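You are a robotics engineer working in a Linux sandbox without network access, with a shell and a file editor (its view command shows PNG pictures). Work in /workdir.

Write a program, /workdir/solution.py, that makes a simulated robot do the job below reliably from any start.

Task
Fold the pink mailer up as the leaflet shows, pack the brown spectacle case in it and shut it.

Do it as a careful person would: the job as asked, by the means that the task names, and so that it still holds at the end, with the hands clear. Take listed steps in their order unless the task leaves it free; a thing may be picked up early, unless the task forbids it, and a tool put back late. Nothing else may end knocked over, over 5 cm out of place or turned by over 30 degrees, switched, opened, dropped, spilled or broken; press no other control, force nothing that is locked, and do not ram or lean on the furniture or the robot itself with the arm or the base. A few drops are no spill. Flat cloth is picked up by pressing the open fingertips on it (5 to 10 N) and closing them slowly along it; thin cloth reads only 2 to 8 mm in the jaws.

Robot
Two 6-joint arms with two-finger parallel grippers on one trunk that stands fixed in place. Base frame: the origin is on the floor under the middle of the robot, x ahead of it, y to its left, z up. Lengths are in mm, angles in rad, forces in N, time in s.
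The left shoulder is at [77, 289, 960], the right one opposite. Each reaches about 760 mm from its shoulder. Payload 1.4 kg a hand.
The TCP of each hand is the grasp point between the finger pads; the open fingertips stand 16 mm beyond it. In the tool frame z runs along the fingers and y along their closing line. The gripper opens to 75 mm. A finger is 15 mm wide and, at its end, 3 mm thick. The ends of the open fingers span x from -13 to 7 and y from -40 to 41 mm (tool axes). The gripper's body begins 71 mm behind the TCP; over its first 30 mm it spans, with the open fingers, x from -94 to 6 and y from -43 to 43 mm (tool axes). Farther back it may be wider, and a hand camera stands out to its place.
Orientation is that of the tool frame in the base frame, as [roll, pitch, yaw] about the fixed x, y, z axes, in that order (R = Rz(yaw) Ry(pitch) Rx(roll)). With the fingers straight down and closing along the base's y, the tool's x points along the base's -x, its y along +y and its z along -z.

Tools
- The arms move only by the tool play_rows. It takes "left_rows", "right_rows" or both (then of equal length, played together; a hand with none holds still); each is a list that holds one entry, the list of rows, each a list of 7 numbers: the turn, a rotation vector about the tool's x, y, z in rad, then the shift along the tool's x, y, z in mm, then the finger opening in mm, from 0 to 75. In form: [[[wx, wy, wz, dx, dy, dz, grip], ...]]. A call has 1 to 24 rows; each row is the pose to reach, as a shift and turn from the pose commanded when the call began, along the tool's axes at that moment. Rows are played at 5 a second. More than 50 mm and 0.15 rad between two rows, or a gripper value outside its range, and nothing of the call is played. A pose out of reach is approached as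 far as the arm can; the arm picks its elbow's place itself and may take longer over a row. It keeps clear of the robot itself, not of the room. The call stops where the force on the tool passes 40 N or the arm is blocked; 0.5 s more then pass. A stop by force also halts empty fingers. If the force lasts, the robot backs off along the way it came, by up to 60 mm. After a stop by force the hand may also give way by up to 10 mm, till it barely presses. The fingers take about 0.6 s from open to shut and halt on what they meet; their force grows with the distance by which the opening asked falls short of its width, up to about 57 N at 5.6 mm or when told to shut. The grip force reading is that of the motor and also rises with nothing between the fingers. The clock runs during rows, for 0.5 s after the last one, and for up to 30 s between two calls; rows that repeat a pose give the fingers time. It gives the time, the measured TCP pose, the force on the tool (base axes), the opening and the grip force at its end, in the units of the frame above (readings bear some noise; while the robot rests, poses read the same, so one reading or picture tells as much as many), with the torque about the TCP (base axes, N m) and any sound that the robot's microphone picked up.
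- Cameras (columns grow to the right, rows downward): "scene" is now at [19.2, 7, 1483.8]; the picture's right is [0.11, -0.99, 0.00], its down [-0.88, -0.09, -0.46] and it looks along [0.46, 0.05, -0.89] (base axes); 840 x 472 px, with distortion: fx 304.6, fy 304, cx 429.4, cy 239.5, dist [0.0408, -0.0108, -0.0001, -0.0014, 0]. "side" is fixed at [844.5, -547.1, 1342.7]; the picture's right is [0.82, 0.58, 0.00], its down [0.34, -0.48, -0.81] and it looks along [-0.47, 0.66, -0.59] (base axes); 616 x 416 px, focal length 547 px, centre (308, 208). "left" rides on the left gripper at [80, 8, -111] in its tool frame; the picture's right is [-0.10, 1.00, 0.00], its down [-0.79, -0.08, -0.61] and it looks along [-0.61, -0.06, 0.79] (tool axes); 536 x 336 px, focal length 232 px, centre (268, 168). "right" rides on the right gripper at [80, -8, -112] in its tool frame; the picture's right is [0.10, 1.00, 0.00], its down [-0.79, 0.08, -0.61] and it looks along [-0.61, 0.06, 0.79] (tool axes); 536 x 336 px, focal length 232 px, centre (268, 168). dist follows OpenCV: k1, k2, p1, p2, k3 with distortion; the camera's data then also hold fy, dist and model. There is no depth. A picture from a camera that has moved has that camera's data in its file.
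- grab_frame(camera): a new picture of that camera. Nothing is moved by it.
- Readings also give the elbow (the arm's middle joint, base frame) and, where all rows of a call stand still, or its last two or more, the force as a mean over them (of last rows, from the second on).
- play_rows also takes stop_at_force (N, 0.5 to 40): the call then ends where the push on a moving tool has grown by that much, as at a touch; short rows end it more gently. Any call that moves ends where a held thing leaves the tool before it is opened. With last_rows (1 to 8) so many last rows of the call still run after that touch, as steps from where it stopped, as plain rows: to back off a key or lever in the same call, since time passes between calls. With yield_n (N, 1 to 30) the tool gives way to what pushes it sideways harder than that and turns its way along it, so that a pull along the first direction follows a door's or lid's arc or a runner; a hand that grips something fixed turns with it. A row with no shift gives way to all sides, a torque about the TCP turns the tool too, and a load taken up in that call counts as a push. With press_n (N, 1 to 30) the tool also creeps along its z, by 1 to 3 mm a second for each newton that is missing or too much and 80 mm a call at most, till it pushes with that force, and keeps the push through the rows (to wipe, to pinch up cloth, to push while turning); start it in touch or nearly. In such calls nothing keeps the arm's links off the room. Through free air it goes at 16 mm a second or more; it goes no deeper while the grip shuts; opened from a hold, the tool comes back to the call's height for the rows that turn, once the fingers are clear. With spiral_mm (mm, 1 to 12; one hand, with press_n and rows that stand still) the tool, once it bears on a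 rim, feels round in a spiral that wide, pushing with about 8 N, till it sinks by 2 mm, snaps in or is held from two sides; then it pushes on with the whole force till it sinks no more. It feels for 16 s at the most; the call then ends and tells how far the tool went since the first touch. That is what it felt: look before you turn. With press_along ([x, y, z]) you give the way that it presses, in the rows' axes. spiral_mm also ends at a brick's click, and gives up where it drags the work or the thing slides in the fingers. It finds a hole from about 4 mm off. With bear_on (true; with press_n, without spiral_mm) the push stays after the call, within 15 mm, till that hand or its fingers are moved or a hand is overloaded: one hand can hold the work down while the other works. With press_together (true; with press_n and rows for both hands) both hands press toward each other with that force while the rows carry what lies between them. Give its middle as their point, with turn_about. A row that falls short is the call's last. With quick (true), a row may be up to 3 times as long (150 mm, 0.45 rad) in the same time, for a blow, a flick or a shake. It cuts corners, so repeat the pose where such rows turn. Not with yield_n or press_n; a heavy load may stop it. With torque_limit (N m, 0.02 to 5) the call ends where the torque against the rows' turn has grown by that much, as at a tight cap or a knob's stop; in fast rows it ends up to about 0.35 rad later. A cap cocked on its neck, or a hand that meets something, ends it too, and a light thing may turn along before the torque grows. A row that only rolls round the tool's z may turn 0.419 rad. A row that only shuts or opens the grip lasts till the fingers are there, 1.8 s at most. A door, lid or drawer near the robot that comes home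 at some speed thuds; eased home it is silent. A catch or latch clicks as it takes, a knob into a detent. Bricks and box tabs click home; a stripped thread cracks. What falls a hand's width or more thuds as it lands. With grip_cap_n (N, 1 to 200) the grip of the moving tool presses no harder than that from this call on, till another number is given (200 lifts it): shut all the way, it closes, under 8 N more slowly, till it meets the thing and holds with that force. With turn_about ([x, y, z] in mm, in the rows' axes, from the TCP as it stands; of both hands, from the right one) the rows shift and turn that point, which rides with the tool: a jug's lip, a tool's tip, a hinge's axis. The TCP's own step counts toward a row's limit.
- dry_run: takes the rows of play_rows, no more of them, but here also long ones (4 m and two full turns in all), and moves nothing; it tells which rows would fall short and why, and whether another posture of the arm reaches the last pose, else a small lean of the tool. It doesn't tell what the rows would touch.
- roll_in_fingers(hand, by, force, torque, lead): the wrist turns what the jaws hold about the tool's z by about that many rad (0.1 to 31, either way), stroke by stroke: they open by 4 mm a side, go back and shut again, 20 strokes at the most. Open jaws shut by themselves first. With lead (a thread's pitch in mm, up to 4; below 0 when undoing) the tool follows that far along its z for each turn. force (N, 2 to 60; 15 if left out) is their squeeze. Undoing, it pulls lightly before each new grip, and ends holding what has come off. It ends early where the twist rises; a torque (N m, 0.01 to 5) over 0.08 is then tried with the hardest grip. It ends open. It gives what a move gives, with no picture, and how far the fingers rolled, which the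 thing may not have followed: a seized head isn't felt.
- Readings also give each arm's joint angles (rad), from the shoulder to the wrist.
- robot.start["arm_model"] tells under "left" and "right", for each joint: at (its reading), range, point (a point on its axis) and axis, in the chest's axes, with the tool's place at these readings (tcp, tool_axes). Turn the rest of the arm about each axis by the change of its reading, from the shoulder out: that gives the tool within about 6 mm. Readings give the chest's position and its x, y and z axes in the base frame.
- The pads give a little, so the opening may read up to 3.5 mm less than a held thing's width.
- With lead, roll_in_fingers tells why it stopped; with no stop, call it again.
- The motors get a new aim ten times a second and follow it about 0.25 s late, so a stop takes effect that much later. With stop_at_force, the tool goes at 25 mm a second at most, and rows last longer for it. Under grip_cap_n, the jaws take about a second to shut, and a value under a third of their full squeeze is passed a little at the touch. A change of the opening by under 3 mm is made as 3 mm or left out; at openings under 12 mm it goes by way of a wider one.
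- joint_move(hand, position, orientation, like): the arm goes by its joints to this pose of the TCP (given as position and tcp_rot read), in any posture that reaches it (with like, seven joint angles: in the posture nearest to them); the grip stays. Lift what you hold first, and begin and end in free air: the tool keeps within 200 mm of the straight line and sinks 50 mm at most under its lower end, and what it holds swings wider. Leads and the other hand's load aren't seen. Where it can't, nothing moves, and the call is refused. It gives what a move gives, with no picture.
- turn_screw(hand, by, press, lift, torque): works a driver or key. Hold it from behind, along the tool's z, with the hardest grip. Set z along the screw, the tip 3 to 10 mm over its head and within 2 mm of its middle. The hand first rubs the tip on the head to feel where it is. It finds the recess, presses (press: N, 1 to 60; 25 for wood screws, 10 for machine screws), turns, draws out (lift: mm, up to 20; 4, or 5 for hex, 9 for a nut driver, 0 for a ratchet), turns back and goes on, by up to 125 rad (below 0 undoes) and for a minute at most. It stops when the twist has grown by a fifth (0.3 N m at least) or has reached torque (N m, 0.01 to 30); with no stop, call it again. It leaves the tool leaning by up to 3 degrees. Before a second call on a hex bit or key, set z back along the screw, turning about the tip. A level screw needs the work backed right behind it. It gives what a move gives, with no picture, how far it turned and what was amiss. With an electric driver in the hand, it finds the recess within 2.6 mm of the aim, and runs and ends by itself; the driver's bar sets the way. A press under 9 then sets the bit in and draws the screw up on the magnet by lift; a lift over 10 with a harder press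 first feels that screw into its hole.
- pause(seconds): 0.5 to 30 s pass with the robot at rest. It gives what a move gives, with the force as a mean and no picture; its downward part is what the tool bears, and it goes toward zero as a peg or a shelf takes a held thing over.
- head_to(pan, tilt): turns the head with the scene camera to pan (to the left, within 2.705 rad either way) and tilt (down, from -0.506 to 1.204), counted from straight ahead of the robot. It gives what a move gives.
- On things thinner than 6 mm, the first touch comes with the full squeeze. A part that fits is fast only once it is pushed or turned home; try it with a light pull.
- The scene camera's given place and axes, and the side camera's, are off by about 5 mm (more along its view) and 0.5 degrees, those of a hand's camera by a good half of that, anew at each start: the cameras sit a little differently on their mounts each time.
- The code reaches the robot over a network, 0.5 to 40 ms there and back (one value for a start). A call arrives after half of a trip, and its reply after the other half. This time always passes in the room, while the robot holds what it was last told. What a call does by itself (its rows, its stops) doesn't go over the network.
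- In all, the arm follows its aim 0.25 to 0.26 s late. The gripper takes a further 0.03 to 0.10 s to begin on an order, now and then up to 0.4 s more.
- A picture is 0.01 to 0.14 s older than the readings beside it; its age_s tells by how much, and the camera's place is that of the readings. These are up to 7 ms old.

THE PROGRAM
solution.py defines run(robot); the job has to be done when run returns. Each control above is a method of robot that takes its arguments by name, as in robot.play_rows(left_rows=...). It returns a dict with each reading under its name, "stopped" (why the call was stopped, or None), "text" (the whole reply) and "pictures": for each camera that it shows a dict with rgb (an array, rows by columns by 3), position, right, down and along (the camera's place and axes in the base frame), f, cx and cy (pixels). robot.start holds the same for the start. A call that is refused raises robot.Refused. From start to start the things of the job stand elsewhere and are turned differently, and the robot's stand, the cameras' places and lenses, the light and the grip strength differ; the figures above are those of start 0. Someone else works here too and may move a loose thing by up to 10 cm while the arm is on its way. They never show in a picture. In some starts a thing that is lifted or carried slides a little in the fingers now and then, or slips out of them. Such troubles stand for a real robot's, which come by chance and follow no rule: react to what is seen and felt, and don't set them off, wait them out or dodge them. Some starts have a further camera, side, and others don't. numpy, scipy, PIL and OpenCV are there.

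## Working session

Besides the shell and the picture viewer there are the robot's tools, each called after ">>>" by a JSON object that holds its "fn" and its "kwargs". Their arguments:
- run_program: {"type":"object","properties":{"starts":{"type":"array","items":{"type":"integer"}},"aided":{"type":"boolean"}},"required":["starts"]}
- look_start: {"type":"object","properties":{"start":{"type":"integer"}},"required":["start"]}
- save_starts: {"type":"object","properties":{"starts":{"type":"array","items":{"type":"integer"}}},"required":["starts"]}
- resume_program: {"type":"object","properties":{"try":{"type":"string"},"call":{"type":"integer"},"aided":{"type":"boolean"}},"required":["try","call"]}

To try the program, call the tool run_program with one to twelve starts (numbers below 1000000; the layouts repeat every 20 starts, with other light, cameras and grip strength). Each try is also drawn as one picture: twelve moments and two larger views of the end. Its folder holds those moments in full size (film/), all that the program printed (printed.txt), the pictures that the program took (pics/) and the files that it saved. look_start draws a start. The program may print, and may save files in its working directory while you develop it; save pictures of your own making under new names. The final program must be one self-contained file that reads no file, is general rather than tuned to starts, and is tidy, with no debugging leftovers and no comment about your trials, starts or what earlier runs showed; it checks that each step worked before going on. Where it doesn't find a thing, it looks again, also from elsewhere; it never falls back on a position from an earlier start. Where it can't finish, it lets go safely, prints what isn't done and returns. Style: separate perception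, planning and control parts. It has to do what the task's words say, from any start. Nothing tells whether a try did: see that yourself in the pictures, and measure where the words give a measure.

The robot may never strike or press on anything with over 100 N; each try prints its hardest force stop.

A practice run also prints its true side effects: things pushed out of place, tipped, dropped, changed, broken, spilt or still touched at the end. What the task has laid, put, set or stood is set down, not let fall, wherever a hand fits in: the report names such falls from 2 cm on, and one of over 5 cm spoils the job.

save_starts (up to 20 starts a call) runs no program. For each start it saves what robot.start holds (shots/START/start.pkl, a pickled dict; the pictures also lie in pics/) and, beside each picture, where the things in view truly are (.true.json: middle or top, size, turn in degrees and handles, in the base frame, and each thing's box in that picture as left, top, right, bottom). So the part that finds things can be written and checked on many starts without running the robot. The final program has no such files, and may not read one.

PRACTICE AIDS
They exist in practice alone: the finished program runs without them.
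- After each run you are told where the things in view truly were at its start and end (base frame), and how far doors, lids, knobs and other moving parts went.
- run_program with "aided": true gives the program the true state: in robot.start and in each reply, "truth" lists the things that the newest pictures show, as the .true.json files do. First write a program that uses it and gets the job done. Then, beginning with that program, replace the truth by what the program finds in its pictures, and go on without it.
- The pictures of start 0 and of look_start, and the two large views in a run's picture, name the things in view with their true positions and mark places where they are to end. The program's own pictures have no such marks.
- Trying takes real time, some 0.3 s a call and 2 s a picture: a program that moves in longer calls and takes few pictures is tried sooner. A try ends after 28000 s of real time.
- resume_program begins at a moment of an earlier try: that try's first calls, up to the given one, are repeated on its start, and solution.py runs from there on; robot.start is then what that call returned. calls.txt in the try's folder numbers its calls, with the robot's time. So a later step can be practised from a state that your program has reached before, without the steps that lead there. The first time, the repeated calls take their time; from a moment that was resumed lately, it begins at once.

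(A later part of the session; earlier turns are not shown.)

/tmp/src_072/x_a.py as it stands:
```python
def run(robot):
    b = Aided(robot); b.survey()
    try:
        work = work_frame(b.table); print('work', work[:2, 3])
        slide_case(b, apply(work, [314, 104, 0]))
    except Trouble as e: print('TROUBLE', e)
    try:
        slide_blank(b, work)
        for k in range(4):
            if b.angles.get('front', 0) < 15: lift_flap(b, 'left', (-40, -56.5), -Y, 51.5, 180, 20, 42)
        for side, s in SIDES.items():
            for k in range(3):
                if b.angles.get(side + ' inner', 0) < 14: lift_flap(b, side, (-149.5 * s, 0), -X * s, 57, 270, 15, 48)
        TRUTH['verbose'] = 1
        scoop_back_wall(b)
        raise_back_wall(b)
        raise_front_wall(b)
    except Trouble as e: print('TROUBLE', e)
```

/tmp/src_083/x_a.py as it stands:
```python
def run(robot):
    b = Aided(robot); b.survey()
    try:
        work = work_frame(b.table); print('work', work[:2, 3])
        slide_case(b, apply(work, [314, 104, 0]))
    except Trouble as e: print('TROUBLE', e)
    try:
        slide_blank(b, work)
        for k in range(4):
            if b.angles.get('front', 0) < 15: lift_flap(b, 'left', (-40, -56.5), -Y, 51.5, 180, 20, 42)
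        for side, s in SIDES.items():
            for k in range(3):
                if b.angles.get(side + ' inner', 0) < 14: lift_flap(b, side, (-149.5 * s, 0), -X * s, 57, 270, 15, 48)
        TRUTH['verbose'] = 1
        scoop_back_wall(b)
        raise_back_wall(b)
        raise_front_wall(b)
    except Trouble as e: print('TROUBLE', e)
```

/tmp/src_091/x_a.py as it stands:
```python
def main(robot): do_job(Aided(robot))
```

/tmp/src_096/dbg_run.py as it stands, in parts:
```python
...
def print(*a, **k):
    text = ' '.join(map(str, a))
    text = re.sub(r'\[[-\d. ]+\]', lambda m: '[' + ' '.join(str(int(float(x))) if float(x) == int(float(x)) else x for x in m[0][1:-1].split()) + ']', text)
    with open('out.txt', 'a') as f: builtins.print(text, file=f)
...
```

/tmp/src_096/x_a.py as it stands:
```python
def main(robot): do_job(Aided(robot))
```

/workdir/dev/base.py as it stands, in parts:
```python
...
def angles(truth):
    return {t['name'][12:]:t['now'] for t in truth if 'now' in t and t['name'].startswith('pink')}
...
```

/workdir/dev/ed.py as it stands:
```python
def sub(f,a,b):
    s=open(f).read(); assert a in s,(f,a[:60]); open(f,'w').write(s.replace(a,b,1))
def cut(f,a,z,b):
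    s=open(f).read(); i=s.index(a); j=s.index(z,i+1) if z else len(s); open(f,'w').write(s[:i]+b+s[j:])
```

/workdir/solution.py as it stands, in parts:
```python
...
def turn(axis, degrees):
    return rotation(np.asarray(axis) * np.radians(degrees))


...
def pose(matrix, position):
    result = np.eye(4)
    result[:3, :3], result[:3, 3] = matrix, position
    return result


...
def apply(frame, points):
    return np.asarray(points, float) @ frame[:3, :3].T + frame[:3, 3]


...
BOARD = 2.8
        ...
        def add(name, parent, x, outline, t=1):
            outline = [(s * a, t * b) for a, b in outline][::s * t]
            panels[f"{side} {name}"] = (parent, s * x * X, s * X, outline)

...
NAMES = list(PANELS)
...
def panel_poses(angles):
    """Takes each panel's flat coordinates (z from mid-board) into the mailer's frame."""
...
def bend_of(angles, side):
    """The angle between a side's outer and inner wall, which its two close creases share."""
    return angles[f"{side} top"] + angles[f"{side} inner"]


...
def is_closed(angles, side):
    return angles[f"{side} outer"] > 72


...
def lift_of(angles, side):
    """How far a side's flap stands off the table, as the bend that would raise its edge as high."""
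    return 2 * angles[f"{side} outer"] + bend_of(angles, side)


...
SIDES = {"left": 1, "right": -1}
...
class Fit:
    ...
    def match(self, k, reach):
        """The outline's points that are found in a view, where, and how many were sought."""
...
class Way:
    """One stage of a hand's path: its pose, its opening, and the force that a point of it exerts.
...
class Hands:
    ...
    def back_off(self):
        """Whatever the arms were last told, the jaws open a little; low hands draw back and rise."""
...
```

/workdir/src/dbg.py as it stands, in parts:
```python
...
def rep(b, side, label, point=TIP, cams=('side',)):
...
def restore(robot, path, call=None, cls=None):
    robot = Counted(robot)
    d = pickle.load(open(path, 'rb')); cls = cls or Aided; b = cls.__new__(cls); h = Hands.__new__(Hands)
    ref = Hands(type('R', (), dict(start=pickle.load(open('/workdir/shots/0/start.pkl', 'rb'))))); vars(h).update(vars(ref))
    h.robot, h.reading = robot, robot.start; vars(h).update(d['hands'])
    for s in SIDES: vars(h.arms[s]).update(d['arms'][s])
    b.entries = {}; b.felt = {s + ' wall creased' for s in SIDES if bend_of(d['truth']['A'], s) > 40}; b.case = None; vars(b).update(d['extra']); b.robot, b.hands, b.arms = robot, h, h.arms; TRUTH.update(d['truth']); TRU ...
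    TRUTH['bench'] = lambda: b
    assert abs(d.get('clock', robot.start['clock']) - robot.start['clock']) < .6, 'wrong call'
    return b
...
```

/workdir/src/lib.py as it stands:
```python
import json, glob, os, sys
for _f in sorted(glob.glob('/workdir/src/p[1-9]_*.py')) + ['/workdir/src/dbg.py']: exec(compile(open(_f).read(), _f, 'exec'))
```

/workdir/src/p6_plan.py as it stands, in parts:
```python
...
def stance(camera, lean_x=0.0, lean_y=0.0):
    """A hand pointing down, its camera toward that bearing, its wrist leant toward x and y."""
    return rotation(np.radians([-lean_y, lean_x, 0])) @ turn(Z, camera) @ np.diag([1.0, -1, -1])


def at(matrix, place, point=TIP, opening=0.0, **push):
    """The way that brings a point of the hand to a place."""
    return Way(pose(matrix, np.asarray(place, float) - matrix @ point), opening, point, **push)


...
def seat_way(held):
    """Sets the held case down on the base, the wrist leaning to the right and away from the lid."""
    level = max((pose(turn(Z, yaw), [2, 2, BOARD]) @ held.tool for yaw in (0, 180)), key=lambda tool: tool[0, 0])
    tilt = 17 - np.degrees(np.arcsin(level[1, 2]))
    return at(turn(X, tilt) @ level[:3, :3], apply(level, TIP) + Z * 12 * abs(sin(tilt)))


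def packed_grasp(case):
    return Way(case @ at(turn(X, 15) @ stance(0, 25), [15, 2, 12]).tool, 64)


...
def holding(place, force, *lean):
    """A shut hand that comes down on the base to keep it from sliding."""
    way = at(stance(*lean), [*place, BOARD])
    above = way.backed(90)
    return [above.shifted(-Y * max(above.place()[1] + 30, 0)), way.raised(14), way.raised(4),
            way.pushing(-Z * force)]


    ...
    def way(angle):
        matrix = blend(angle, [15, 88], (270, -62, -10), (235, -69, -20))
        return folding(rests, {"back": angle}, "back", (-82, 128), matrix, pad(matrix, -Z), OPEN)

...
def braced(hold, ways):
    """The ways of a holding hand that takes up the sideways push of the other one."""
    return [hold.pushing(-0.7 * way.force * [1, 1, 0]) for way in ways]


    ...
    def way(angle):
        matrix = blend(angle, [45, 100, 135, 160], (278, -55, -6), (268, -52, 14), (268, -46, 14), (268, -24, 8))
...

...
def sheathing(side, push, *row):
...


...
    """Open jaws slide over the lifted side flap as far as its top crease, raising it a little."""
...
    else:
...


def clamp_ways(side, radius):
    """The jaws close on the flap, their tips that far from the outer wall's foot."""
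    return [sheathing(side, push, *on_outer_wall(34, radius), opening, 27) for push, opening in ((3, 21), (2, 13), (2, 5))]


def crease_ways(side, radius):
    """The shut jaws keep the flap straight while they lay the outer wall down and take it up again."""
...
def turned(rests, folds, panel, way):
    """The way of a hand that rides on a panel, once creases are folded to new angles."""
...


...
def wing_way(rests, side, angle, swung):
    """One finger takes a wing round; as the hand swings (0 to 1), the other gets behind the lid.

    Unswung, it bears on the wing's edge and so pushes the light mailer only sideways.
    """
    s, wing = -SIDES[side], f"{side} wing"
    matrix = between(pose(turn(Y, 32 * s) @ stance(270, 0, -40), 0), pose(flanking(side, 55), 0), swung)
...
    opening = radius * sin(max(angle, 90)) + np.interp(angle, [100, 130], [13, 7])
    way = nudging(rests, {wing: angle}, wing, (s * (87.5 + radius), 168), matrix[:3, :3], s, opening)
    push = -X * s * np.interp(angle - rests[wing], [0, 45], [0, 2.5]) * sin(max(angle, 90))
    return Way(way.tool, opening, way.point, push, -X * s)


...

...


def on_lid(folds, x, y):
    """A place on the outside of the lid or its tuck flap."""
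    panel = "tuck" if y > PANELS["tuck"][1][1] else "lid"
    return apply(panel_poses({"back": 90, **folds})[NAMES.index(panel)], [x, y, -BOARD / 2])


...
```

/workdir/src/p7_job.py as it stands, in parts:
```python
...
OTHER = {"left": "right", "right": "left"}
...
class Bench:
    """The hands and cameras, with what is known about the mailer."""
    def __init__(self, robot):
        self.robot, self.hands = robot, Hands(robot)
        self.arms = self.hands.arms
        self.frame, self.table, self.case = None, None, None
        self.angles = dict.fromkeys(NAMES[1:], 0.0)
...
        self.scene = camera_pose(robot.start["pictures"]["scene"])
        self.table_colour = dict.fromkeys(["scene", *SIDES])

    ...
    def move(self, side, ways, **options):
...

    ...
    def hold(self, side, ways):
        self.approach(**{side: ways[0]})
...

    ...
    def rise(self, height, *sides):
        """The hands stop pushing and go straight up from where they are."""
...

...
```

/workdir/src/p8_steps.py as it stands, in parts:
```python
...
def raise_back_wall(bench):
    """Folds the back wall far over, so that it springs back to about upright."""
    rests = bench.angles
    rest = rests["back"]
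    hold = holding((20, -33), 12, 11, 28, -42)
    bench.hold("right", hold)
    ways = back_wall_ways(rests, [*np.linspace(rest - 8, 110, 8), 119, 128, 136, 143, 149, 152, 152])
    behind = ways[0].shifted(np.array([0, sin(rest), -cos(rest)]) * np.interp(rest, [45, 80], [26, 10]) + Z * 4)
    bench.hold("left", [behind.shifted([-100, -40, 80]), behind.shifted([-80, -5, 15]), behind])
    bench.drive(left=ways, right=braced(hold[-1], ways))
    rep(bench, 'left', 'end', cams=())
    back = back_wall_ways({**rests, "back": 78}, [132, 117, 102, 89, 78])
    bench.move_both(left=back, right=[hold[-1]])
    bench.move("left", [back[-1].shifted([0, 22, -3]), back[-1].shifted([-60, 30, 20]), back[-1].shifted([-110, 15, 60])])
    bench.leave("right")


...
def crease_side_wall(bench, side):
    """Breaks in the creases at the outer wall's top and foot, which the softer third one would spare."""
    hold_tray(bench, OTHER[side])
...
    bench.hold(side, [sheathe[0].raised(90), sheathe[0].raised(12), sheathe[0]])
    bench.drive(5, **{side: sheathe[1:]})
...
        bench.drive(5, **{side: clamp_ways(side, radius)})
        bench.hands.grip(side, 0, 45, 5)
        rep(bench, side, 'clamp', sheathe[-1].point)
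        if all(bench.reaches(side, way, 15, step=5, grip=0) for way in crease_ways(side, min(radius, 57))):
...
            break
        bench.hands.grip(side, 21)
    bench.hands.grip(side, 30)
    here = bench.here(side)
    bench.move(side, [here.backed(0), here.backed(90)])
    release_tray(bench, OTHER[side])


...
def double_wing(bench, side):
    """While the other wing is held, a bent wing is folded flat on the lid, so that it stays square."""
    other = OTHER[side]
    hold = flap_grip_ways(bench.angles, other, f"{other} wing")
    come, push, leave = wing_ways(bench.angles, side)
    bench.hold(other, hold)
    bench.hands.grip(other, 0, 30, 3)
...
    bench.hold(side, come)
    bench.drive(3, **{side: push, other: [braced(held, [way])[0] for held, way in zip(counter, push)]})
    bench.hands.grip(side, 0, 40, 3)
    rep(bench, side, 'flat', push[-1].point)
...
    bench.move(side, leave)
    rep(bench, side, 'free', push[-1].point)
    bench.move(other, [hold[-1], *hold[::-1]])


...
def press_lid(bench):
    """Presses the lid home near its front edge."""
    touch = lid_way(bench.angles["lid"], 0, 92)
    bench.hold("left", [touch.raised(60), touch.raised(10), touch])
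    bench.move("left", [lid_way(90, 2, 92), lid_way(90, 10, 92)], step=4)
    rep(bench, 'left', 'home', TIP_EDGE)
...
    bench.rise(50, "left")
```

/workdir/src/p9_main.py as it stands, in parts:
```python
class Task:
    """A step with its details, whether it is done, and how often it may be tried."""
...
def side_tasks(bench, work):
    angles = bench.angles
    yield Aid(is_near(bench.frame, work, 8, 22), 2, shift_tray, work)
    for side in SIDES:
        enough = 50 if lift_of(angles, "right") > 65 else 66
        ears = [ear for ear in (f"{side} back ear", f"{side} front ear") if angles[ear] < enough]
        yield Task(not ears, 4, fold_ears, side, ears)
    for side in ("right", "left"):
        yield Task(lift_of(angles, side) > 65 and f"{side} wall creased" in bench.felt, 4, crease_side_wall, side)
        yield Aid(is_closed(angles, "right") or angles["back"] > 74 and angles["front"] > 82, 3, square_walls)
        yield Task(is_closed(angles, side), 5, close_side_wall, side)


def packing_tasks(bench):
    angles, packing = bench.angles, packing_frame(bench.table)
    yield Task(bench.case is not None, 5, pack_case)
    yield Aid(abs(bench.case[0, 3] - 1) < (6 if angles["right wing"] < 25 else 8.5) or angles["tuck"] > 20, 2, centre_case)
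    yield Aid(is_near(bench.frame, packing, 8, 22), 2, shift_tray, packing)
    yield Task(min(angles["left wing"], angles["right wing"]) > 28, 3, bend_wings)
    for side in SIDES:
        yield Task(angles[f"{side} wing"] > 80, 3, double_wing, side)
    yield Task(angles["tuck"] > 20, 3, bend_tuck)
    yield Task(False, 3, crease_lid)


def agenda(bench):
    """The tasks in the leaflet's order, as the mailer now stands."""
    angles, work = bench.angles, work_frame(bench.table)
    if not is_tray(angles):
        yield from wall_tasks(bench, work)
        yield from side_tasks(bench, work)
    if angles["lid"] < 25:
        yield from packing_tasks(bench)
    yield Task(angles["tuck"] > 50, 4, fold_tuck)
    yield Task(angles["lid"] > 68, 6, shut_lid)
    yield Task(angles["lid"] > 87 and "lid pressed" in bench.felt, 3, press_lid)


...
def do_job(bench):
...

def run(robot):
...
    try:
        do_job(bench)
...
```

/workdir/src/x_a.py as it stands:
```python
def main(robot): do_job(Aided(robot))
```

```bash
cd /workdir/src; python3 - <<'E'
exec(open('/workdir/dev/ed.py').read())
sub('p8_steps.py',"holding((20, -33), 18,","holding((20, -33), 12,")
# crease
cut('p6_plan.py','def sheathe_ways','def clamp_ways','''def sheathe_ways(rests, side):
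    """Open jaws slide over the lifted side flap as far as its top crease, raising it a little."""
    out, _, height = np.abs(apply(panel_poses(rests)[NAMES.index(f"{side} inner")], X * -206.5 * SIDES[side]))
    if height > 38:
        rows = [(0, out + 35, height + 10, 44, 38, 27), (1, out + 8, height - 25, 44, 38, 27)]
    else:
        rows = [(0, 220, 7, 36, 42, 5, 16), (1, 196, 7, 36, 42, 5, 16), (3, 172, 6, 34, 42, 8, 10),
                (2, 162, 11, 30, 40, 14, 4), (3, 153, 19, 27, 35, 21)]
    return [sheathing(side, *row) for row in (*rows, (3, 145, 26, 24, 30, 27))]


''')
sub('p8_steps.py',"sheathe = sheathe_ways(side)","sheathe = sheathe_ways(bench.angles, side)")
sub('p8_steps.py',"for radius in (51, 54, 57):","for radius in np.arange(52, 68, 4) + 5 * is_closed(bench.angles, OTHER[side]):")
sub('p8_steps.py',"""crease_ways(side, radius)):
""","""crease_ways(side, min(radius, 57))):
            bench.felt.add(f"{side} wall creased")
""")
sub('p7_job.py',"self.watching, self.entries = set(), {}","self.watching, self.felt, self.entries = set(), set(), {}")
sub('p9_main.py',"Task(lift_of(angles, side) > 65, 4, crease","Task(lift_of(angles, side) > 65 and f\"{side} wall creased\" in bench.felt, 4, crease")
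sub('p9_main.py','Task(angles["lid"] > 87, 3, press_lid)','Task(angles["lid"] > 87 and "lid pressed" in bench.felt, 3, press_lid)')
sub('p8_steps.py','''    bench.rise(50, "left")''','''    bench.felt.add("lid pressed")
    bench.rise(50, "left")''')
sub('dbg.py',"b.entries = {};","b.entries = {}; b.felt = {s + ' wall creased' for s in SIDES if bend_of(d['truth']['A'], s) > 40};")
# case
sub('p6_plan.py',"pose(turn(Z, yaw), Z * BOARD)","pose(turn(Z, yaw), [2, 2, BOARD])")
sub('p6_plan.py',"tilt = 10 - np","tilt = 17 - np")
sub('p6_plan.py',"at(turn(X, 10) @ stance(0, 20), [0, 0, 12])","at(turn(X, 15) @ stance(0, 25), [15, 2, 12])")
sub('p9_main.py','''abs(bench.case[0, 3]) < 8 or angles["right wing"] > 25''','''abs(bench.case[0, 3] - 1) < (6 if angles["right wing"] < 25 else 8.5) or angles["tuck"] > 20''')
# wings
sub('p6_plan.py',"radius = np.interp(angle, [30, 80], [31, 28])","radius = np.interp(angle, [30, 80], [31, 28]) + 6 * min(2 * swung, 1)")
sub('p6_plan.py','def on_lid(','''def counter_ways(rests, wing, grip, count):
    """The hand that holds one wing bends it in, which keeps the mailer from turning as the other is pushed."""
    ways = [turned(rests, {wing: rests[wing] + min(5 * k, 22)}, wing, grip) for k in range(count)]
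    return [Way(way.tool, 0, force=-Z * 2.5) for way in ways]


def on_lid(''')
sub('p8_steps.py','''    held = Way(hold[-1].tool, 0, force=-Z * 2.5)
''','''    counter = counter_ways(bench.angles, f"{other} wing", hold[-1], len(push))
''')
sub('p8_steps.py',"other: braced(held, push)","other: [braced(held, [way])[0] for held, way in zip(counter, push)]")
sub('p8_steps.py','''    rep(bench, side, 'flat', push[-1].point)
''','''    rep(bench, side, 'flat', push[-1].point)
    bench.move(other, [counter[0]])
''')
open('p9_main.py','a').write('''

def run(robot):
    bench = Bench(robot)
    try:
        do_job(bench)
        print("The case is packed and the mailer is shut.")
    except (Trouble, robot.Refused) as trouble:
        bench.hands.back_off()
        print(f"The job isn't done: {trouble}.")
''')
E
cat > mkclean <<'E'
#!/usr/bin/env python3
import glob,re,py_compile
s=''.join(open(f).read() for f in sorted(glob.glob('/workdir/src/p[1-9]_*.py')))
s=re.sub(r'\n    def on_(step|reply)\(.*\n','',s)
s='\n'.join(l for l in s.split('\n') if not re.match(r"\s*(rep\(|print\('|self\.on_(step|reply))",l))
s=re.sub(r'\n+(# -----)',r'\n\n\n\1',s); s=re.sub(r'\n{4,}','\n\n\n',s).rstrip()+'\n'
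assert not re.search(r'TRUTH|\brep\(|\bzs\(',s)
open('/workdir/solution.py','w').write(s); py_compile.compile('/workdir/solution.py',doraise=True); print(len(s.split('\n')),'lines')
E
chmod +x mkclean; ./mkclean; cd ..; sed -n 1,60p dev/dryall.py
```

```text
2348 lines
exec(open('/workdir/src/dry.py').read())
import json
rng=np.random.default_rng(int(sys.argv[2]) if len(sys.argv)>2 else 0)
class Fast(DryHands):
    def play(s,paths,**o):
        for side,p in paths.items():
            q=np.array([s.goal[side]]+[x[0] for x in p]);s.jump=max(s.jump,np.abs(np.diff(q,axis=0)).max());s.goal[side],s.load[side],s.opening[side]=p[-1]
SEEN={};_r=Arm.reach;REL=[0]
def reach(a,goal,point,q):
    q0=q;q=a.solve(goal,q,point=point)[0];lim=np.flatnonzero((q<=a.limits[0]+1e-3)|(q>=a.limits[1]-1e-3))
    if 'v' in sys.argv[1] and (len(lim) or (abs(q-q0).max()>.35 and q0 is not a.home)):
        fr=[f for f in traceback.extract_stack() if 'p8' in f.filename][-1];SEEN[(fr.name,fr.lineno,a.side,tuple(lim.tolist()))]=(q.round(1),(apply(goal,point)[2]-740).round())
    q=_r(a,goal,point,q0);REL[0]=max(REL[0],np.linalg.norm(difference(goal,a.true_pose(q))[:3]));return q
Arm.reach=reach
def bench(F,A):
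    b=Dry(F,{**dict.fromkeys(NAMES[1:],0),**A});b.hands.__class__=Fast;b.hands.jump=0;b.hands.reading=dict(b.hands.reading,text='');b.case=pose(turn(Z,4),[11,6,BOARD])
    for a in b.arms.values(): a.errors[:6]=rng.normal(size=6)*[.7,.7,.7,1.8,1.8,3]
    return b
if 'c' in sys.argv[1]:
  for n in range(20):
    T=json.load(open(f'/workdir/shots/{n}/pics/000_scene.true.json'));T=T if isinstance(T,list) else T['things'];t=[x for x in T if 'spectacle' in x['name']][0];out=f'{n} {t["centre"][:2]} {t["yaw"]}'
    for k in range(3):
        b=bench(on_table(425,-20,-70),{});case=on_table(*t['centre'][:2],t['yaw']);place=apply(on_table(425,88 if n in(1,5,6,9) else -20,-70),PARKING);out+=' | '
        for _ in range(4):
            for side,goal in (('right',place),('right',HANDOVER),('left',HANDOVER)):
                g=case_grasp(b.arms[side],case,goal)
                if g: case=case_frame(b.arms[side],goal,g);out+=side[0]+('P' if goal is place else 'H')+f'{np.degrees(np.arccos(-g.tool[2,2])):.0f}/{abs(g.place()[0]):.0f} ';break
            else:
                for side in ('right','left'):
                    h=case_hook(b.arms[side],case)
                    if h: case=case@pose(np.eye(3),unit(h.tool[:3,0]*[1,1,0])*95);out+='hook ';break
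                else: out+='NONE';break
            if g and goal is place: break
    print(out)
if 's' in sys.argv[1]:
    L={'left inner':21,'right inner':21};W={**L,'front':88,'back':76,'left front ear':-39,'right front ear':-39};E={**W,'back':66,'front':80,**{e:83 for e in EAR_STANCES}};R={**E,'back':80,**roll('right',90,179)};T={**R,**roll('left',90,179),'front':90,'back':90};Wg={**T,'left wing':42,'right wing':42};D={**T,'left wing':94,'right wing':94,'tuck':33}
    ears=lambda s:[f'{s} back ear',f'{s} front ear']
    for f,A,*a in [(lift_side_flap,{},'left'),(lift_side_flap,{},'right'),(lift_front_wall,L),(scoop_back_wall,{**L,'front':22}),(raise_back_wall,{**L,'front':22,'back':43}),(raise_front_wall,{**L,'front':22,'back':78}),(fold_ears,W,'left',ears('left')),(fold_ears,W,'right',ears('right')),(shift_tray,E,None),(crease_side_wall,E,'right'),(square_walls,E),(close_side_wall,{**E,**roll('right',25,56)},'right'),(crease_side_wall,R,'left'),(close_side_wall,{**R,**roll('left',25,56)},'left'),(centre_case,T),(bend_wings,T),(double_wing,Wg,'left'),(double_wing,Wg,'right'),(bend_tuck,{**D,'tuck':0}),(crease_lid,D),(fold_tuck,{**D,'lid':38}),(shut_lid,{**D,'lid':38,'tuck':64}),(press_lid,{**D,'lid':83,'tuck':95})]:
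        out=''
        for k in range(10):
            pk=A.get('left outer')==90 and f is not centre_case;c=np.array([[(425,-20,-70),(425,88,-70)],[(398,0,-87),(418,80,-82)]][pk][k%2])+rng.uniform(-1,1,3)*[18,18,8];b=bench(on_table(*c),A);REL[0]=0
            try: f(b,*([on_table(398,0,-87)] if a==[None] else a));out+=f' {REL[0]:.0f}'+(f'(j{b.hands.jump:.1f})' if b.hands.jump>.35 else '')
            except Trouble as e: out+=f' X{c.round().astype(int).tolist()}L{[t.lineno for t in traceback.extract_tb(e.__traceback__) if "p8" in t.filename][-1]}'
        print(f.__name__,*a[:1],out,flush=True)
for k,v in SEEN.items(): print(k,v)
```

```bash
cd /workdir; sed -i "s/b.hands.jump=0;/b.hands.jump=0;b.felt=set();/" dev/dryall.py; sed -i "s/(crease_side_wall,R,'left'),/(crease_side_wall,R,'left'),(crease_side_wall,{**R,**roll('left',30,20)},'left'),/; s/(double_wing,Wg,'right')/(double_wing,{**Wg,'left wing':94},'right')/" dev/dryall.py; export OMP_NUM_THREADS=1 OPENBLAS_NUM_THREADS=1; time python3 dev/dryall.py s 1 2>&1 | tail -16; cd src; ./mk x_a.py
```

```text
shift_tray None  0 0 0 0 0 0 0 0 0 0
crease_side_wall right  0 0 0 0 0 0 0 0 0 0
square_walls  0 0 0 0 0 0 0 0 0 0
close_side_wall right  0 0 0 0 0 0 0 0 0 0
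crease_side_wall left  0 0 0 0 0 0 0 0 0 0
crease_side_wall left  0 0 0 0 0 0 0 0 0 0
close_side_wall left  8 0 6 0 13 0 7 0 10 0
centre_case  0 0 0 0 0 0 0 0 0 0
bend_wings  0 0 0 0 0 0 0 0 0 0
double_wing left  0 0 0 0 0 0 0 0 0 0
double_wing right  0 0 0 0 0 0 0 0 0 0
bend_tuck  0 0 0 0 0 0 0 0 0 0
crease_lid  0 0 0 0 0 0 0 0 0 0
fold_tuck  0 0 0 0 0 1 1 0 0 0
shut_lid  0 2 0 0 0 2 0 0 0 0
press_lid  0 0 0 0 0 0 0 0 0 0
real	0m43.835s
user	0m42.537s
sys	0m0.223s
```

>>> {"fn": "run_program", "kwargs": {"starts": [20,21,23,24,26,28,29,30,31,35], "aided": true}}

```text
start 20: the program ran to its end; ended at 1232 s after 708 calls; force stops 0; side effects: none; picture: runs/106_start20/film.png
truly, at the start (base frame, mm): pink mailer middle [401.0, 27.0, 741.0], turned -80.0 degrees; brown spectacle case middle [606.0, -123.0, 756.0], turned -175.0 degrees; pink mailer inside top [405.0, 28.0, 743.0], turned -80.0 degrees; pink mailer left front ear middle [301.0, 131.0, 741.0], turned to -0.0 degrees (shut 90.0, open 0.0); pink mailer left outer wall middle [380.0, 149.0, 741.0], turned to -0.0 degrees (shut 90.0, open 0.0); pink mailer left wall top middle [375.0, 178.0, 741.0], turned to 0.0 degrees (shut 90.0, open 0.0); pink mailer left inner wall middle [370.0, 206.0, 741.0], turned to 0.0 degrees (shut 90.0, open 0.0); pink mailer front wall middle [321.0, 13.0, 741.0], turned to 0.0 degrees (shut 90.0, open 0.0); pink mailer left back ear middle [460.0, 159.0, 741.0], turned to 0.0 degrees (shut 90.0, open 0.0); pink mailer back wall middle [482.0, 42.0, 741.0], turned to -0.0 degrees (shut 90.0, open 0.0); pink mailer right front ear middle [342.0, -104.0, 741.0], turned to -0.0 degrees (shut 90.0, open 0.0); pink mailer left lid wing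 middle [544.0, 160.0, 741.0], turned to 0.0 degrees (shut 90.0, open 0.0); pink mailer right outer wall middle [423.0, -95.0, 741.0], turned to -0.0 degrees (shut 90.0, open 0.0); pink mailer lid middle [561.0, 56.0, 741.0], turned to -0.0 degrees (shut 90.0, open 0.0); pink mailer right wall top middle [428.0, -123.0, 741.0], turned to 0.0 degrees (shut 90.0, open 0.0); pink mailer right back ear middle [501.0, -76.0, 741.0], turned to 0.0 degrees (shut 90.0, open 0.0)
truly, at the end (base frame, mm): pink mailer middle [396.0, -20.0, 741.0], turned -89.0 degrees; brown spectacle case middle [403.0, -23.0, 759.0], turned -88.0 degrees; pink mailer inside top [400.0, -20.0, 743.0], turned -89.0 degrees; pink mailer right wall top middle [397.0, -115.0, 793.0], turned to 76.7 degrees (shut 90.0, open 0.0); pink mailer right front ear middle [364.0, -115.0, 766.0], turned to 89.5 degrees (shut 90.0, open 0.0); pink mailer left wall top middle [395.0, 76.0, 793.0], turned to 88.8 degrees (shut 90.0, open 0.0); pink mailer right outer wall middle [397.0, -118.0, 767.0], turned to 89.6 degrees (shut 90.0, open 0.0); pink mailer left front ear middle [363.0, 75.0, 766.0], turned to 89.5 degrees (shut 90.0, open 0.0); pink mailer right inner wall middle [397.0, -111.0, 769.0], turned to 102.3 degrees (shut 90.0, open 0.0); pink mailer right lid wing middle [396.0, -105.0, 772.0], turned to 95.5 degrees (shut 90.0, open 0.0); pink mailer left outer wall middle [395.0, 79.0, 767.0], turned to 89.4 degrees (shut 90.0, open 0.0); pink mailer left inner wall middle [395.0, 72.0, 768.0], turned to 90.3 degrees (shut 90.0, open 0.0); pink mailer left lid wing middle [395.0, 66.0, 772.0], turned to 95.4 degrees (shut 90.0, open 0.0); pink mailer right back ear middle [428.0, -114.0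, 765.0], turned to 89.5 degrees (shut 90.0, open 0.0); pink mailer left back ear middle [426.0, 76.0, 765.0], turned to 89.5 degrees (shut 90.0, open 0.0); pink mailer front wall middle [339.0, -20.0, 767.0], turned to 89.2 degrees (shut 90.0, open 0.0)
truly, parts that move: pink mailer left front ear turns from 90 (shut) to 0 (open) degrees: -0 at the start, -76 to 167.5 on the way, 89.5 at the end; pink mailer left outer wall turns from 90 (shut) to 0 (open) degrees: -0 at the start, -3.7 to 90.6 on the way, 89.4 at the end; pink mailer left wall top turns from 90 (shut) to 0 (open) degrees: 0 at the start, -0.2 to 105.4 on the way, 88.8 at the end; pink mailer left inner wall turns from 90 (shut) to 0 (open) degrees: 0 at the start, -3.8 to 105.5 on the way, 90.3 at the end; pink mailer front wall turns from 90 (shut) to 0 (open) degrees: 0 at the start, 0 to 160.3 on the way, 89.2 at the end; pink mailer left back ear turns from 90 (shut) to 0 (open) degrees: 0 at the start, -19.2 to 156 on the way, 89.5 at the end; pink mailer back wall turns from 90 (shut) to 0 (open) degrees: -0 at the start, -0.1 to 143.5 on the way, 91.3 at the end; pink mailer right front ear turns from 90 (shut) to 0 (open) degrees: -0 at the start, -75.4 to 156.4 on the way, 89.5 at the end

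start 21: the program ran to its end; ended at 1169 s after 676 calls; force stops 0; side effects: none; picture: runs/106_start21/film.png
truly, at the start (base frame, mm): pink mailer middle [473.0, 84.0, 741.0], turned -68.0 degrees; brown spectacle case middle [722.0, -30.0, 756.0], turned -129.0 degrees; pink mailer inside top [477.0, 86.0, 743.0], turned -68.0 degrees; pink mailer left front ear middle [354.0, 166.0, 741.0], turned to -0.0 degrees (shut 90.0, open 0.0); pink mailer left inner wall middle [407.0, 253.0, 741.0], turned to 0.0 degrees (shut 90.0, open 0.0); pink mailer left wall top middle [417.0, 226.0, 741.0], turned to 0.0 degrees (shut 90.0, open 0.0); pink mailer left outer wall middle [428.0, 199.0, 741.0], turned to -0.0 degrees (shut 90.0, open 0.0); pink mailer left back ear middle [504.0, 225.0, 741.0], turned to 0.0 degrees (shut 90.0, open 0.0); pink mailer front wall middle [397.0, 54.0, 741.0], turned to 0.0 degrees (shut 90.0, open 0.0); pink mailer back wall middle [550.0, 114.0, 741.0], turned to -0.0 degrees (shut 90.0, open 0.0); pink mailer left lid wing middle [587.0, 242.0, 741.0], turned to 0.0 degrees (shut 90.0, open 0.0); pink mailer right front ear middle [442.0, -57.0, 741.0], turned to -0.0 degrees (shut 90.0, open 0.0); pink mailer lid middle [624.0, 144.0, 741.0], turned to -0.0 degrees (shut 90.0, open 0.0); pink mailer right outer wall middle [519.0, -31.0, 741.0], turned to -0.0 degrees (shut 90.0, open 0.0); pink mailer right back ear middle [592.0, 3.0, 741.0], turned to 0.0 degrees (shut 90.0, open 0.0); pink mailer right wall top middle [529.0, -58.0, 741.0], turned to 0.0 degrees (shut 90.0, open 0.0)
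truly, at the end (base frame, mm): pink mailer middle [401.0, 57.0, 741.0], turned -85.0 degrees; brown spectacle case middle [411.0, 61.0, 759.0], turned -82.0 degrees; pink mailer inside top [405.0, 57.0, 743.0], turned -85.0 degrees; pink mailer left wall top middle [393.0, 152.0, 793.0], turned to 85.6 degrees (shut 90.0, open 0.0); pink mailer left front ear middle [361.0, 149.0, 766.0], turned to 89.5 degrees (shut 90.0, open 0.0); pink mailer left outer wall middle [392.0, 155.0, 767.0], turned to 89.5 degrees (shut 90.0, open 0.0); pink mailer left inner wall middle [393.0, 148.0, 768.0], turned to 93.6 degrees (shut 90.0, open 0.0); pink mailer left lid wing middle [393.0, 142.0, 772.0], turned to 96.3 degrees (shut 90.0, open 0.0); pink mailer left back ear middle [424.0, 154.0, 765.0], turned to 89.5 degrees (shut 90.0, open 0.0); pink mailer lid middle [401.0, 57.0, 790.0], turned to 91.1 degrees (shut 90.0, open 0.0); pink mailer front wall middle [344.0, 52.0, 767.0], turned to 89.2 degrees (shut 90.0, open 0.0); pink mailer tuck flap middle [347.0, 52.0, 766.0], turned to 88.4 degrees (shut 90.0, open 0.0); pink mailer right wall top middle [409.0, -38.0, 793.0], turned to 77.7 degrees (shut 90.0, open 0.0); pink mailer right front ear middle [377.0, -41.0, 766.0], turned to 89.5 degrees (shut 90.0, open 0.0); pink mailer back wall middle [456.0, 62.0, 767.0], turned to 91.3 degrees (shut 90.0, open 0.0); pink mailer right outer wall middle [409.0, -41.0, 767.0], turned to 89.6 degrees (shut 90.0, open 0.0)
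truly, parts that move: pink mailer left front ear turns from 90 (shut) to 0 (open) degrees: -0 at the start, -71.1 to 171.9 on the way, 89.5 at the end; pink mailer left inner wall turns from 90 (shut) to 0 (open) degrees: 0 at the start, -0.1 to 108.4 on the way, 93.6 at the end; pink mailer left wall top turns from 90 (shut) to 0 (open) degrees: 0 at the start, -0.2 to 98.7 on the way, 85.6 at the end; pink mailer left outer wall turns from 90 (shut) to 0 (open) degrees: -0 at the start, -4.3 to 90.5 on the way, 89.5 at the end; pink mailer left back ear turns from 90 (shut) to 0 (open) degrees: 0 at the start, -23.1 to 156.2 on the way, 89.5 at the end; pink mailer front wall turns from 90 (shut) to 0 (open) degrees: 0 at the start, 0 to 158.9 on the way, 89.2 at the end; pink mailer back wall turns from 90 (shut) to 0 (open) degrees: -0 at the start, -0.2 to 144.9 on the way, 91.3 at the end; pink mailer left lid wing turns from 90 (shut) to 0 (open) degrees: 0 at the start, -17.4 to 172 on the way, 96.3 at the end

start 23: the program ran to its end; ended at 1301 s after 751 calls; force stops 1, the hardest at 40 N; side effects: none; picture: runs/106_start23/film.png
truly, at the start (base frame, mm): pink mailer middle [282.0, 93.0, 741.0], turned -40.0 degrees; brown spectacle case middle [563.0, -41.0, 756.0], turned -128.0 degrees; pink mailer inside top [285.0, 96.0, 743.0], turned -40.0 degrees; pink mailer lid middle [387.0, 217.0, 741.0], turned to -0.0 degrees (shut 90.0, open 0.0); pink mailer tuck flap middle [436.0, 276.0, 741.0], turned to -0.0 degrees (shut 90.0, open 0.0); pink mailer left lid wing middle [307.0, 286.0, 741.0], turned to 0.0 degrees (shut 90.0, open 0.0); pink mailer back wall middle [335.0, 155.0, 741.0], turned to -0.0 degrees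 (shut 90.0, open 0.0); pink mailer right lid wing middle [468.0, 150.0, 741.0], turned to 0.0 degrees (shut 90.0, open 0.0); pink mailer left back ear middle [242.0, 231.0, 741.0], turned to 0.0 degrees (shut 90.0, open 0.0); pink mailer right back ear middle [426.0, 77.0, 741.0], turned to 0.0 degrees (shut 90.0, open 0.0); leaflet middle [626.0, 327.0, 873.0], turned -38.0 degrees; pink mailer left outer wall middle [187.0, 172.0, 741.0], turned to -0.0 degrees (shut 90.0, open 0.0); pink mailer left wall top middle [165.0, 191.0, 741.0], turned to 0.0 degrees (shut 90.0, open 0.0); pink mailer right outer wall middle [377.0, 13.0, 741.0], turned to -0.0 degrees (shut 90.0, open 0.0); pink mailer left inner wall middle [143.0, 209.0, 741.0], turned to 0.0 degrees (shut 90.0, open 0.0); pink mailer right wall top middle [399.0, -6.0, 741.0], turned to 0.0 degrees (shut 90.0, open 0.0)
truly, at the end (base frame, mm): pink mailer middle [408.0, -21.0, 741.0], turned -92.0 degrees; brown spectacle case middle [413.0, -22.0, 759.0], turned -91.0 degrees; pink mailer inside top [412.0, -21.0, 743.0], turned -92.0 degrees; pink mailer right wall top middle [404.0, -116.0, 793.0], turned to 76.5 degrees (shut 90.0, open 0.0); pink mailer right front ear middle [372.0, -114.0, 766.0], turned to 89.5 degrees (shut 90.0, open 0.0); pink mailer left wall top middle [412.0, 75.0, 793.0], turned to 82.4 degrees (shut 90.0, open 0.0); pink mailer right outer wall middle [404.0, -119.0, 767.0], turned to 89.6 degrees (shut 90.0, open 0.0); pink mailer left front ear middle [380.0, 76.0, 766.0], turned to 89.5 degrees (shut 90.0, open 0.0); pink mailer right inner wall middle [405.0, -112.0, 769.0], turned to 102.5 degrees (shut 90.0, open 0.0); pink mailer right lid wing middle [405.0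, -105.0, 772.0], turned to 96.9 degrees (shut 90.0, open 0.0); leaflet middle [626.0, 327.0, 873.0], turned -38.0 degrees; pink mailer left outer wall middle [412.0, 78.0, 767.0], turned to 89.5 degrees (shut 90.0, open 0.0); pink mailer left inner wall middle [412.0, 71.0, 768.0], turned to 96.8 degrees (shut 90.0, open 0.0); pink mailer right back ear middle [436.0, -117.0, 765.0], turned to 89.5 degrees (shut 90.0, open 0.0); pink mailer left lid wing middle [411.0, 64.0, 772.0], turned to 96.5 degrees (shut 90.0, open 0.0); pink mailer left back ear middle [443.0, 73.0, 765.0], turned to 89.5 degrees (shut 90.0, open 0.0)
truly, parts that move: pink mailer lid turns from 90 (shut) to 0 (open) degrees: -0 at the start, -4.2 to 91.1 on the way, 91.1 at the end; pink mailer tuck flap turns from 90 (shut) to 0 (open) degrees: -0 at the start, -0 to 118.8 on the way, 88.4 at the end; pink mailer left lid wing turns from 90 (shut) to 0 (open) degrees: 0 at the start, -18.5 to 172 on the way, 96.5 at the end; pink mailer back wall turns from 90 (shut) to 0 (open) degrees: -0 at the start, -0 to 143.6 on the way, 91.3 at the end; pink mailer right lid wing turns from 90 (shut) to 0 (open) degrees: 0 at the start, 0 to 172 on the way, 96.9 at the end; pink mailer left back ear turns from 90 (shut) to 0 (open) degrees: 0 at the start, -19 to 158.9 on the way, 89.5 at the end; pink mailer right back ear turns from 90 (shut) to 0 (open) degrees: 0 at the start, -6.3 to 154.2 on the way, 89.5 at the end; pink mailer left outer wall turns from 90 (shut) to 0 (open) degrees: -0 at the start, -4.1 to 90.6 on the way, 89.5 at the end

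start 24: the program ran to its end; ended at 260 s after 153 calls; force stops 0; side effects: none; picture: runs/106_start24/film.png
truly, at the start (base frame, mm): pink mailer middle [247.0, 118.0, 741.0], turned -42.0 degrees; brown spectacle case middle [552.0, -35.0, 756.0], turned -73.0 degrees; pink mailer inside top [250.0, 121.0, 743.0], turned -42.0 degrees; pink mailer left lid wing middle [279.0, 311.0, 741.0], turned to 0.0 degrees (shut 90.0, open 0.0); pink mailer lid middle [356.0, 239.0, 741.0], turned to -0.0 degrees (shut 90.0, open 0.0); pink mailer back wall middle [302.0, 179.0, 741.0], turned to -0.0 degrees (shut 90.0, open 0.0); pink mailer left back ear middle [213.0, 258.0, 741.0], turned to 0.0 degrees (shut 90.0, open 0.0); pink mailer tuck flap middle [408.0, 295.0, 741.0], turned to -0.0 degrees (shut 90.0, open 0.0); pink mailer left outer wall middle [155.0, 202.0, 741.0], turned to -0.0 degrees (shut 90.0, open 0.0); pink mailer left wall top middle [134.0, 221.0, 741.0], turned to 0.0 degrees (shut 90.0, open 0.0); pink mailer right lid wing middle [435.0, 169.0, 741.0], turned to 0.0 degrees (shut 90.0, open 0.0); pink mailer left inner wall middle [113.0, 240.0, 741.0], turned to 0.0 degrees (shut 90.0, open 0.0); pink mailer right back ear middle [390.0, 98.0, 741.0], turned to 0.0 degrees (shut 90.0, open 0.0); leaflet middle [518.0, 439.0, 873.0], turned -47.0 degrees; pink mailer front wall middle [192.0, 58.0, 741.0], turned to 0.0 degrees (shut 90.0, open 0.0); pink mailer right outer wall middle [339.0, 35.0, 741.0], turned to -0.0 degrees (shut 90.0, open 0.0)
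truly, at the end (base frame, mm): pink mailer middle [247.0, 118.0, 741.0], turned -42.0 degrees; brown spectacle case middle [552.0, -35.0, 756.0], turned -73.0 degrees; pink mailer inside top [250.0, 121.0, 743.0], turned -42.0 degrees; pink mailer left lid wing middle [279.0, 311.0, 741.0], turned to 0.0 degrees (shut 90.0, open 0.0); pink mailer left back ear middle [213.0, 258.0, 741.0], turned to 0.0 degrees (shut 90.0, open 0.0); pink mailer lid middle [356.0, 239.0, 741.0], turned to -0.0 degrees (shut 90.0, open 0.0); pink mailer tuck flap middle [408.0, 295.0, 741.0], turned to -0.0 degrees (shut 90.0, open 0.0); leaflet middle [518.0, 439.0, 873.0], turned -47.0 degrees; pink mailer back wall middle [302.0, 179.0, 741.0], turned to -0.0 degrees (shut 90.0, open 0.0); pink mailer left wall top middle [134.0, 221.0, 741.0], turned to 0.0 degrees (shut 90.0, open 0.0); pink mailer left inner wall middle [113.0, 240.0, 741.0], turned to 0.0 degrees (shut 90.0, open 0.0); pink mailer left outer wall middle [155.0, 202.0, 741.0], turned to -0.0 degrees (shut 90.0, open 0.0); pink mailer right lid wing middle [435.0, 169.0, 741.0], turned to 0.0 degrees (shut 90.0, open 0.0); pink mailer right back ear middle [390.0, 98.0, 741.0], turned to 0.0 degrees (shut 90.0, open 0.0); pink mailer front wall middle [192.0, 58.0, 741.0], turned to 0.0 degrees (shut 90.0, open 0.0); pink mailer right outer wall middle [339.0, 35.0, 741.0], turned to -0.0 degrees (shut 90.0, open 0.0)
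truly, parts that move: pink mailer left lid wing turns from 90 (shut) to 0 (open) degrees: 0 at the start, 0 to 0 on the way, 0 at the end; pink mailer lid turns from 90 (shut) to 0 (open) degrees: -0 at the start, -0 to -0 on the way, -0 at the end; pink mailer back wall turns from 90 (shut) to 0 (open) degrees: -0 at the start, -0 to -0 on the way, -0 at the end; pink mailer left back ear turns from 90 (shut) to 0 (open) degrees: 0 at the start, 0 to 0 on the way, 0 at the end; pink mailer tuck flap turns from 90 (shut) to 0 (open) degrees: -0 at the start, -0 to -0 on the way, -0 at the end; pink mailer left outer wall turns from 90 (shut) to 0 (open) degrees: -0 at the start, -0 to -0 on the way, -0 at the end; pink mailer left wall top turns from 90 (shut) to 0 (open) degrees: 0 at the start, 0 to 0 on the way, 0 at the end; pink mailer right lid wing turns from 90 (shut) to 0 (open) degrees: 0 at the start, 0 to 0 on the way, 0 at the end

start 26: the program ran to its end; ended at 1379 s after 801 calls; force stops 1, the hardest at 40 N; side effects: none; picture: runs/106_start26/film.png
truly, at the start (base frame, mm): pink mailer middle [375.0, 155.0, 741.0], turned -53.0 degrees; brown spectacle case middle [625.0, 82.0, 756.0], turned -34.0 degrees; pink mailer inside top [379.0, 157.0, 743.0], turned -53.0 degrees; pink mailer left outer wall middle [301.0, 254.0, 741.0], turned to -0.0 degrees (shut 90.0, open 0.0); pink mailer left wall top middle [283.0, 277.0, 741.0], turned to 0.0 degrees (shut 90.0, open 0.0); pink mailer left front ear middle [239.0, 202.0, 741.0], turned to -0.0 degrees (shut 90.0, open 0.0); pink mailer left back ear middle [368.0, 299.0, 741.0], turned to 0.0 degrees (shut 90.0, open 0.0); pink mailer left inner wall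 middle [266.0, 300.0, 741.0], turned to 0.0 degrees (shut 90.0, open 0.0); pink mailer front wall middle [310.0, 106.0, 741.0], turned to 0.0 degrees (shut 90.0, open 0.0); pink mailer back wall middle [441.0, 204.0, 741.0], turned to -0.0 degrees (shut 90.0, open 0.0); pink mailer right front ear middle [383.0, 11.0, 741.0], turned to -0.0 degrees (shut 90.0, open 0.0); pink mailer left lid wing middle [443.0, 338.0, 741.0], turned to 0.0 degrees (shut 90.0, open 0.0); pink mailer lid middle [505.0, 253.0, 741.0], turned to -0.0 degrees (shut 90.0, open 0.0); pink mailer right outer wall middle [450.0, 56.0, 741.0], turned to -0.0 degrees (shut 90.0, open 0.0); pink mailer right wall top middle [467.0, 33.0, 741.0], turned to 0.0 degrees (shut 90.0, open 0.0); pink mailer right inner wall middle [484.0, 10.0, 741.0], turned to 0.0 degrees (shut 90.0, open 0.0)
truly, at the end (base frame, mm): pink mailer middle [390.0, 60.0, 741.0], turned -83.0 degrees; brown spectacle case middle [404.0, 62.0, 759.0], turned 98.0 degrees; pink mailer inside top [394.0, 60.0, 743.0], turned -83.0 degrees; pink mailer left wall top middle [379.0, 154.0, 792.0], turned to 92.0 degrees (shut 90.0, open 0.0); pink mailer left front ear middle [347.0, 151.0, 766.0], turned to 89.5 degrees (shut 90.0, open 0.0); pink mailer left outer wall middle [379.0, 158.0, 767.0], turned to 89.5 degrees (shut 90.0, open 0.0); pink mailer left inner wall middle [380.0, 151.0, 767.0], turned to 87.2 degrees (shut 90.0, open 0.0); pink mailer left lid wing middle [380.0, 144.0, 772.0], turned to 95.9 degrees (shut 90.0, open 0.0); pink mailer left back ear middle [410.0, 158.0, 765.0], turned to 89.5 degrees (shut 90.0, open 0.0); pink mailer lid middle [391.0, 60.0, 790.0], turned to 91.1 degrees (shut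 90.0, open 0.0); pink mailer front wall middle [334.0, 53.0, 767.0], turned to 89.1 degrees (shut 90.0, open 0.0); pink mailer tuck flap middle [337.0, 53.0, 766.0], turned to 88.4 degrees (shut 90.0, open 0.0); pink mailer right wall top middle [401.0, -35.0, 793.0], turned to 83.4 degrees (shut 90.0, open 0.0); pink mailer right front ear middle [369.0, -38.0, 766.0], turned to 89.5 degrees (shut 90.0, open 0.0); pink mailer back wall middle [446.0, 66.0, 767.0], turned to 91.3 degrees (shut 90.0, open 0.0); pink mailer right outer wall middle [402.0, -38.0, 767.0], turned to 89.5 degrees (shut 90.0, open 0.0)
truly, parts that move: pink mailer left outer wall turns from 90 (shut) to 0 (open) degrees: -0 at the start, -3.2 to 90.6 on the way, 89.5 at the end; pink mailer left wall top turns from 90 (shut) to 0 (open) degrees: 0 at the start, -0.1 to 99.1 on the way, 92 at the end; pink mailer left front ear turns from 90 (shut) to 0 (open) degrees: -0 at the start, -74.3 to 171.8 on the way, 89.5 at the end; pink mailer left back ear turns from 90 (shut) to 0 (open) degrees: 0 at the start, -21 to 157.2 on the way, 89.5 at the end; pink mailer left inner wall turns from 90 (shut) to 0 (open) degrees: 0 at the start, 0 to 108.1 on the way, 87.2 at the end; pink mailer front wall turns from 90 (shut) to 0 (open) degrees: 0 at the start, 0 to 159.7 on the way, 89.1 at the end; pink mailer back wall turns from 90 (shut) to 0 (open) degrees: -0 at the start, -0.2 to 144.1 on the way, 91.3 at the end; pink mailer right front ear turns from 90 (shut) to 0 (open) degrees: -0 at the start, -71.4 to 159.3 on the way, 89.5 at the end

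start 28: the program ran to its end; ended at 1196 s after 679 calls; force stops 0; side effects: none; picture: runs/106_start28/film.png
truly, at the start (base frame, mm): pink mailer middle [395.0, 85.0, 741.0], turned -23.0 degrees; brown spectacle case middle [653.0, 0.0, 756.0], turned 94.0 degrees; pink mailer inside top [396.0, 89.0, 743.0], turned -23.0 degrees; pink mailer front wall middle [363.0, 10.0, 741.0], turned to 0.0 degrees (shut 90.0, open 0.0); pink mailer left back ear middle [315.0, 206.0, 741.0], turned to 0.0 degrees (shut 90.0, open 0.0); pink mailer left outer wall middle [280.0, 133.0, 741.0], turned to -0.0 degrees (shut 90.0, open 0.0); pink mailer left wall top middle [253.0, 144.0, 741.0], turned to 0.0 degrees (shut 90.0, open 0.0); pink mailer left inner wall middle [227.0, 155.0, 741.0], turned to 0.0 degrees (shut 90.0, open 0.0); pink mailer left front ear middle [253.0, 57.0, 741.0], turned to -0.0 degrees (shut 90.0, open 0.0); pink mailer right front ear middle [474.0, -35.0, 741.0], turned to -0.0 degrees (shut 90.0, open 0.0); pink mailer left lid wing middle [360.0, 277.0, 741.0], turned to 0.0 degrees (shut 90.0, open 0.0); pink mailer back wall middle [426.0, 161.0, 741.0], turned to -0.0 degrees (shut 90.0, open 0.0); pink mailer lid middle [457.0, 235.0, 741.0], turned to -0.0 degrees (shut 90.0, open 0.0); pink mailer right outer wall middle [509.0, 37.0, 741.0], turned to -0.0 degrees (shut 90.0, open 0.0); pink mailer right wall top middle [536.0, 26.0, 741.0], turned to 0.0 degrees (shut 90.0, open 0.0); pink mailer right inner wall middle [562.0, 15.0, 741.0], turned to 0.0 degrees (shut 90.0, open 0.0)
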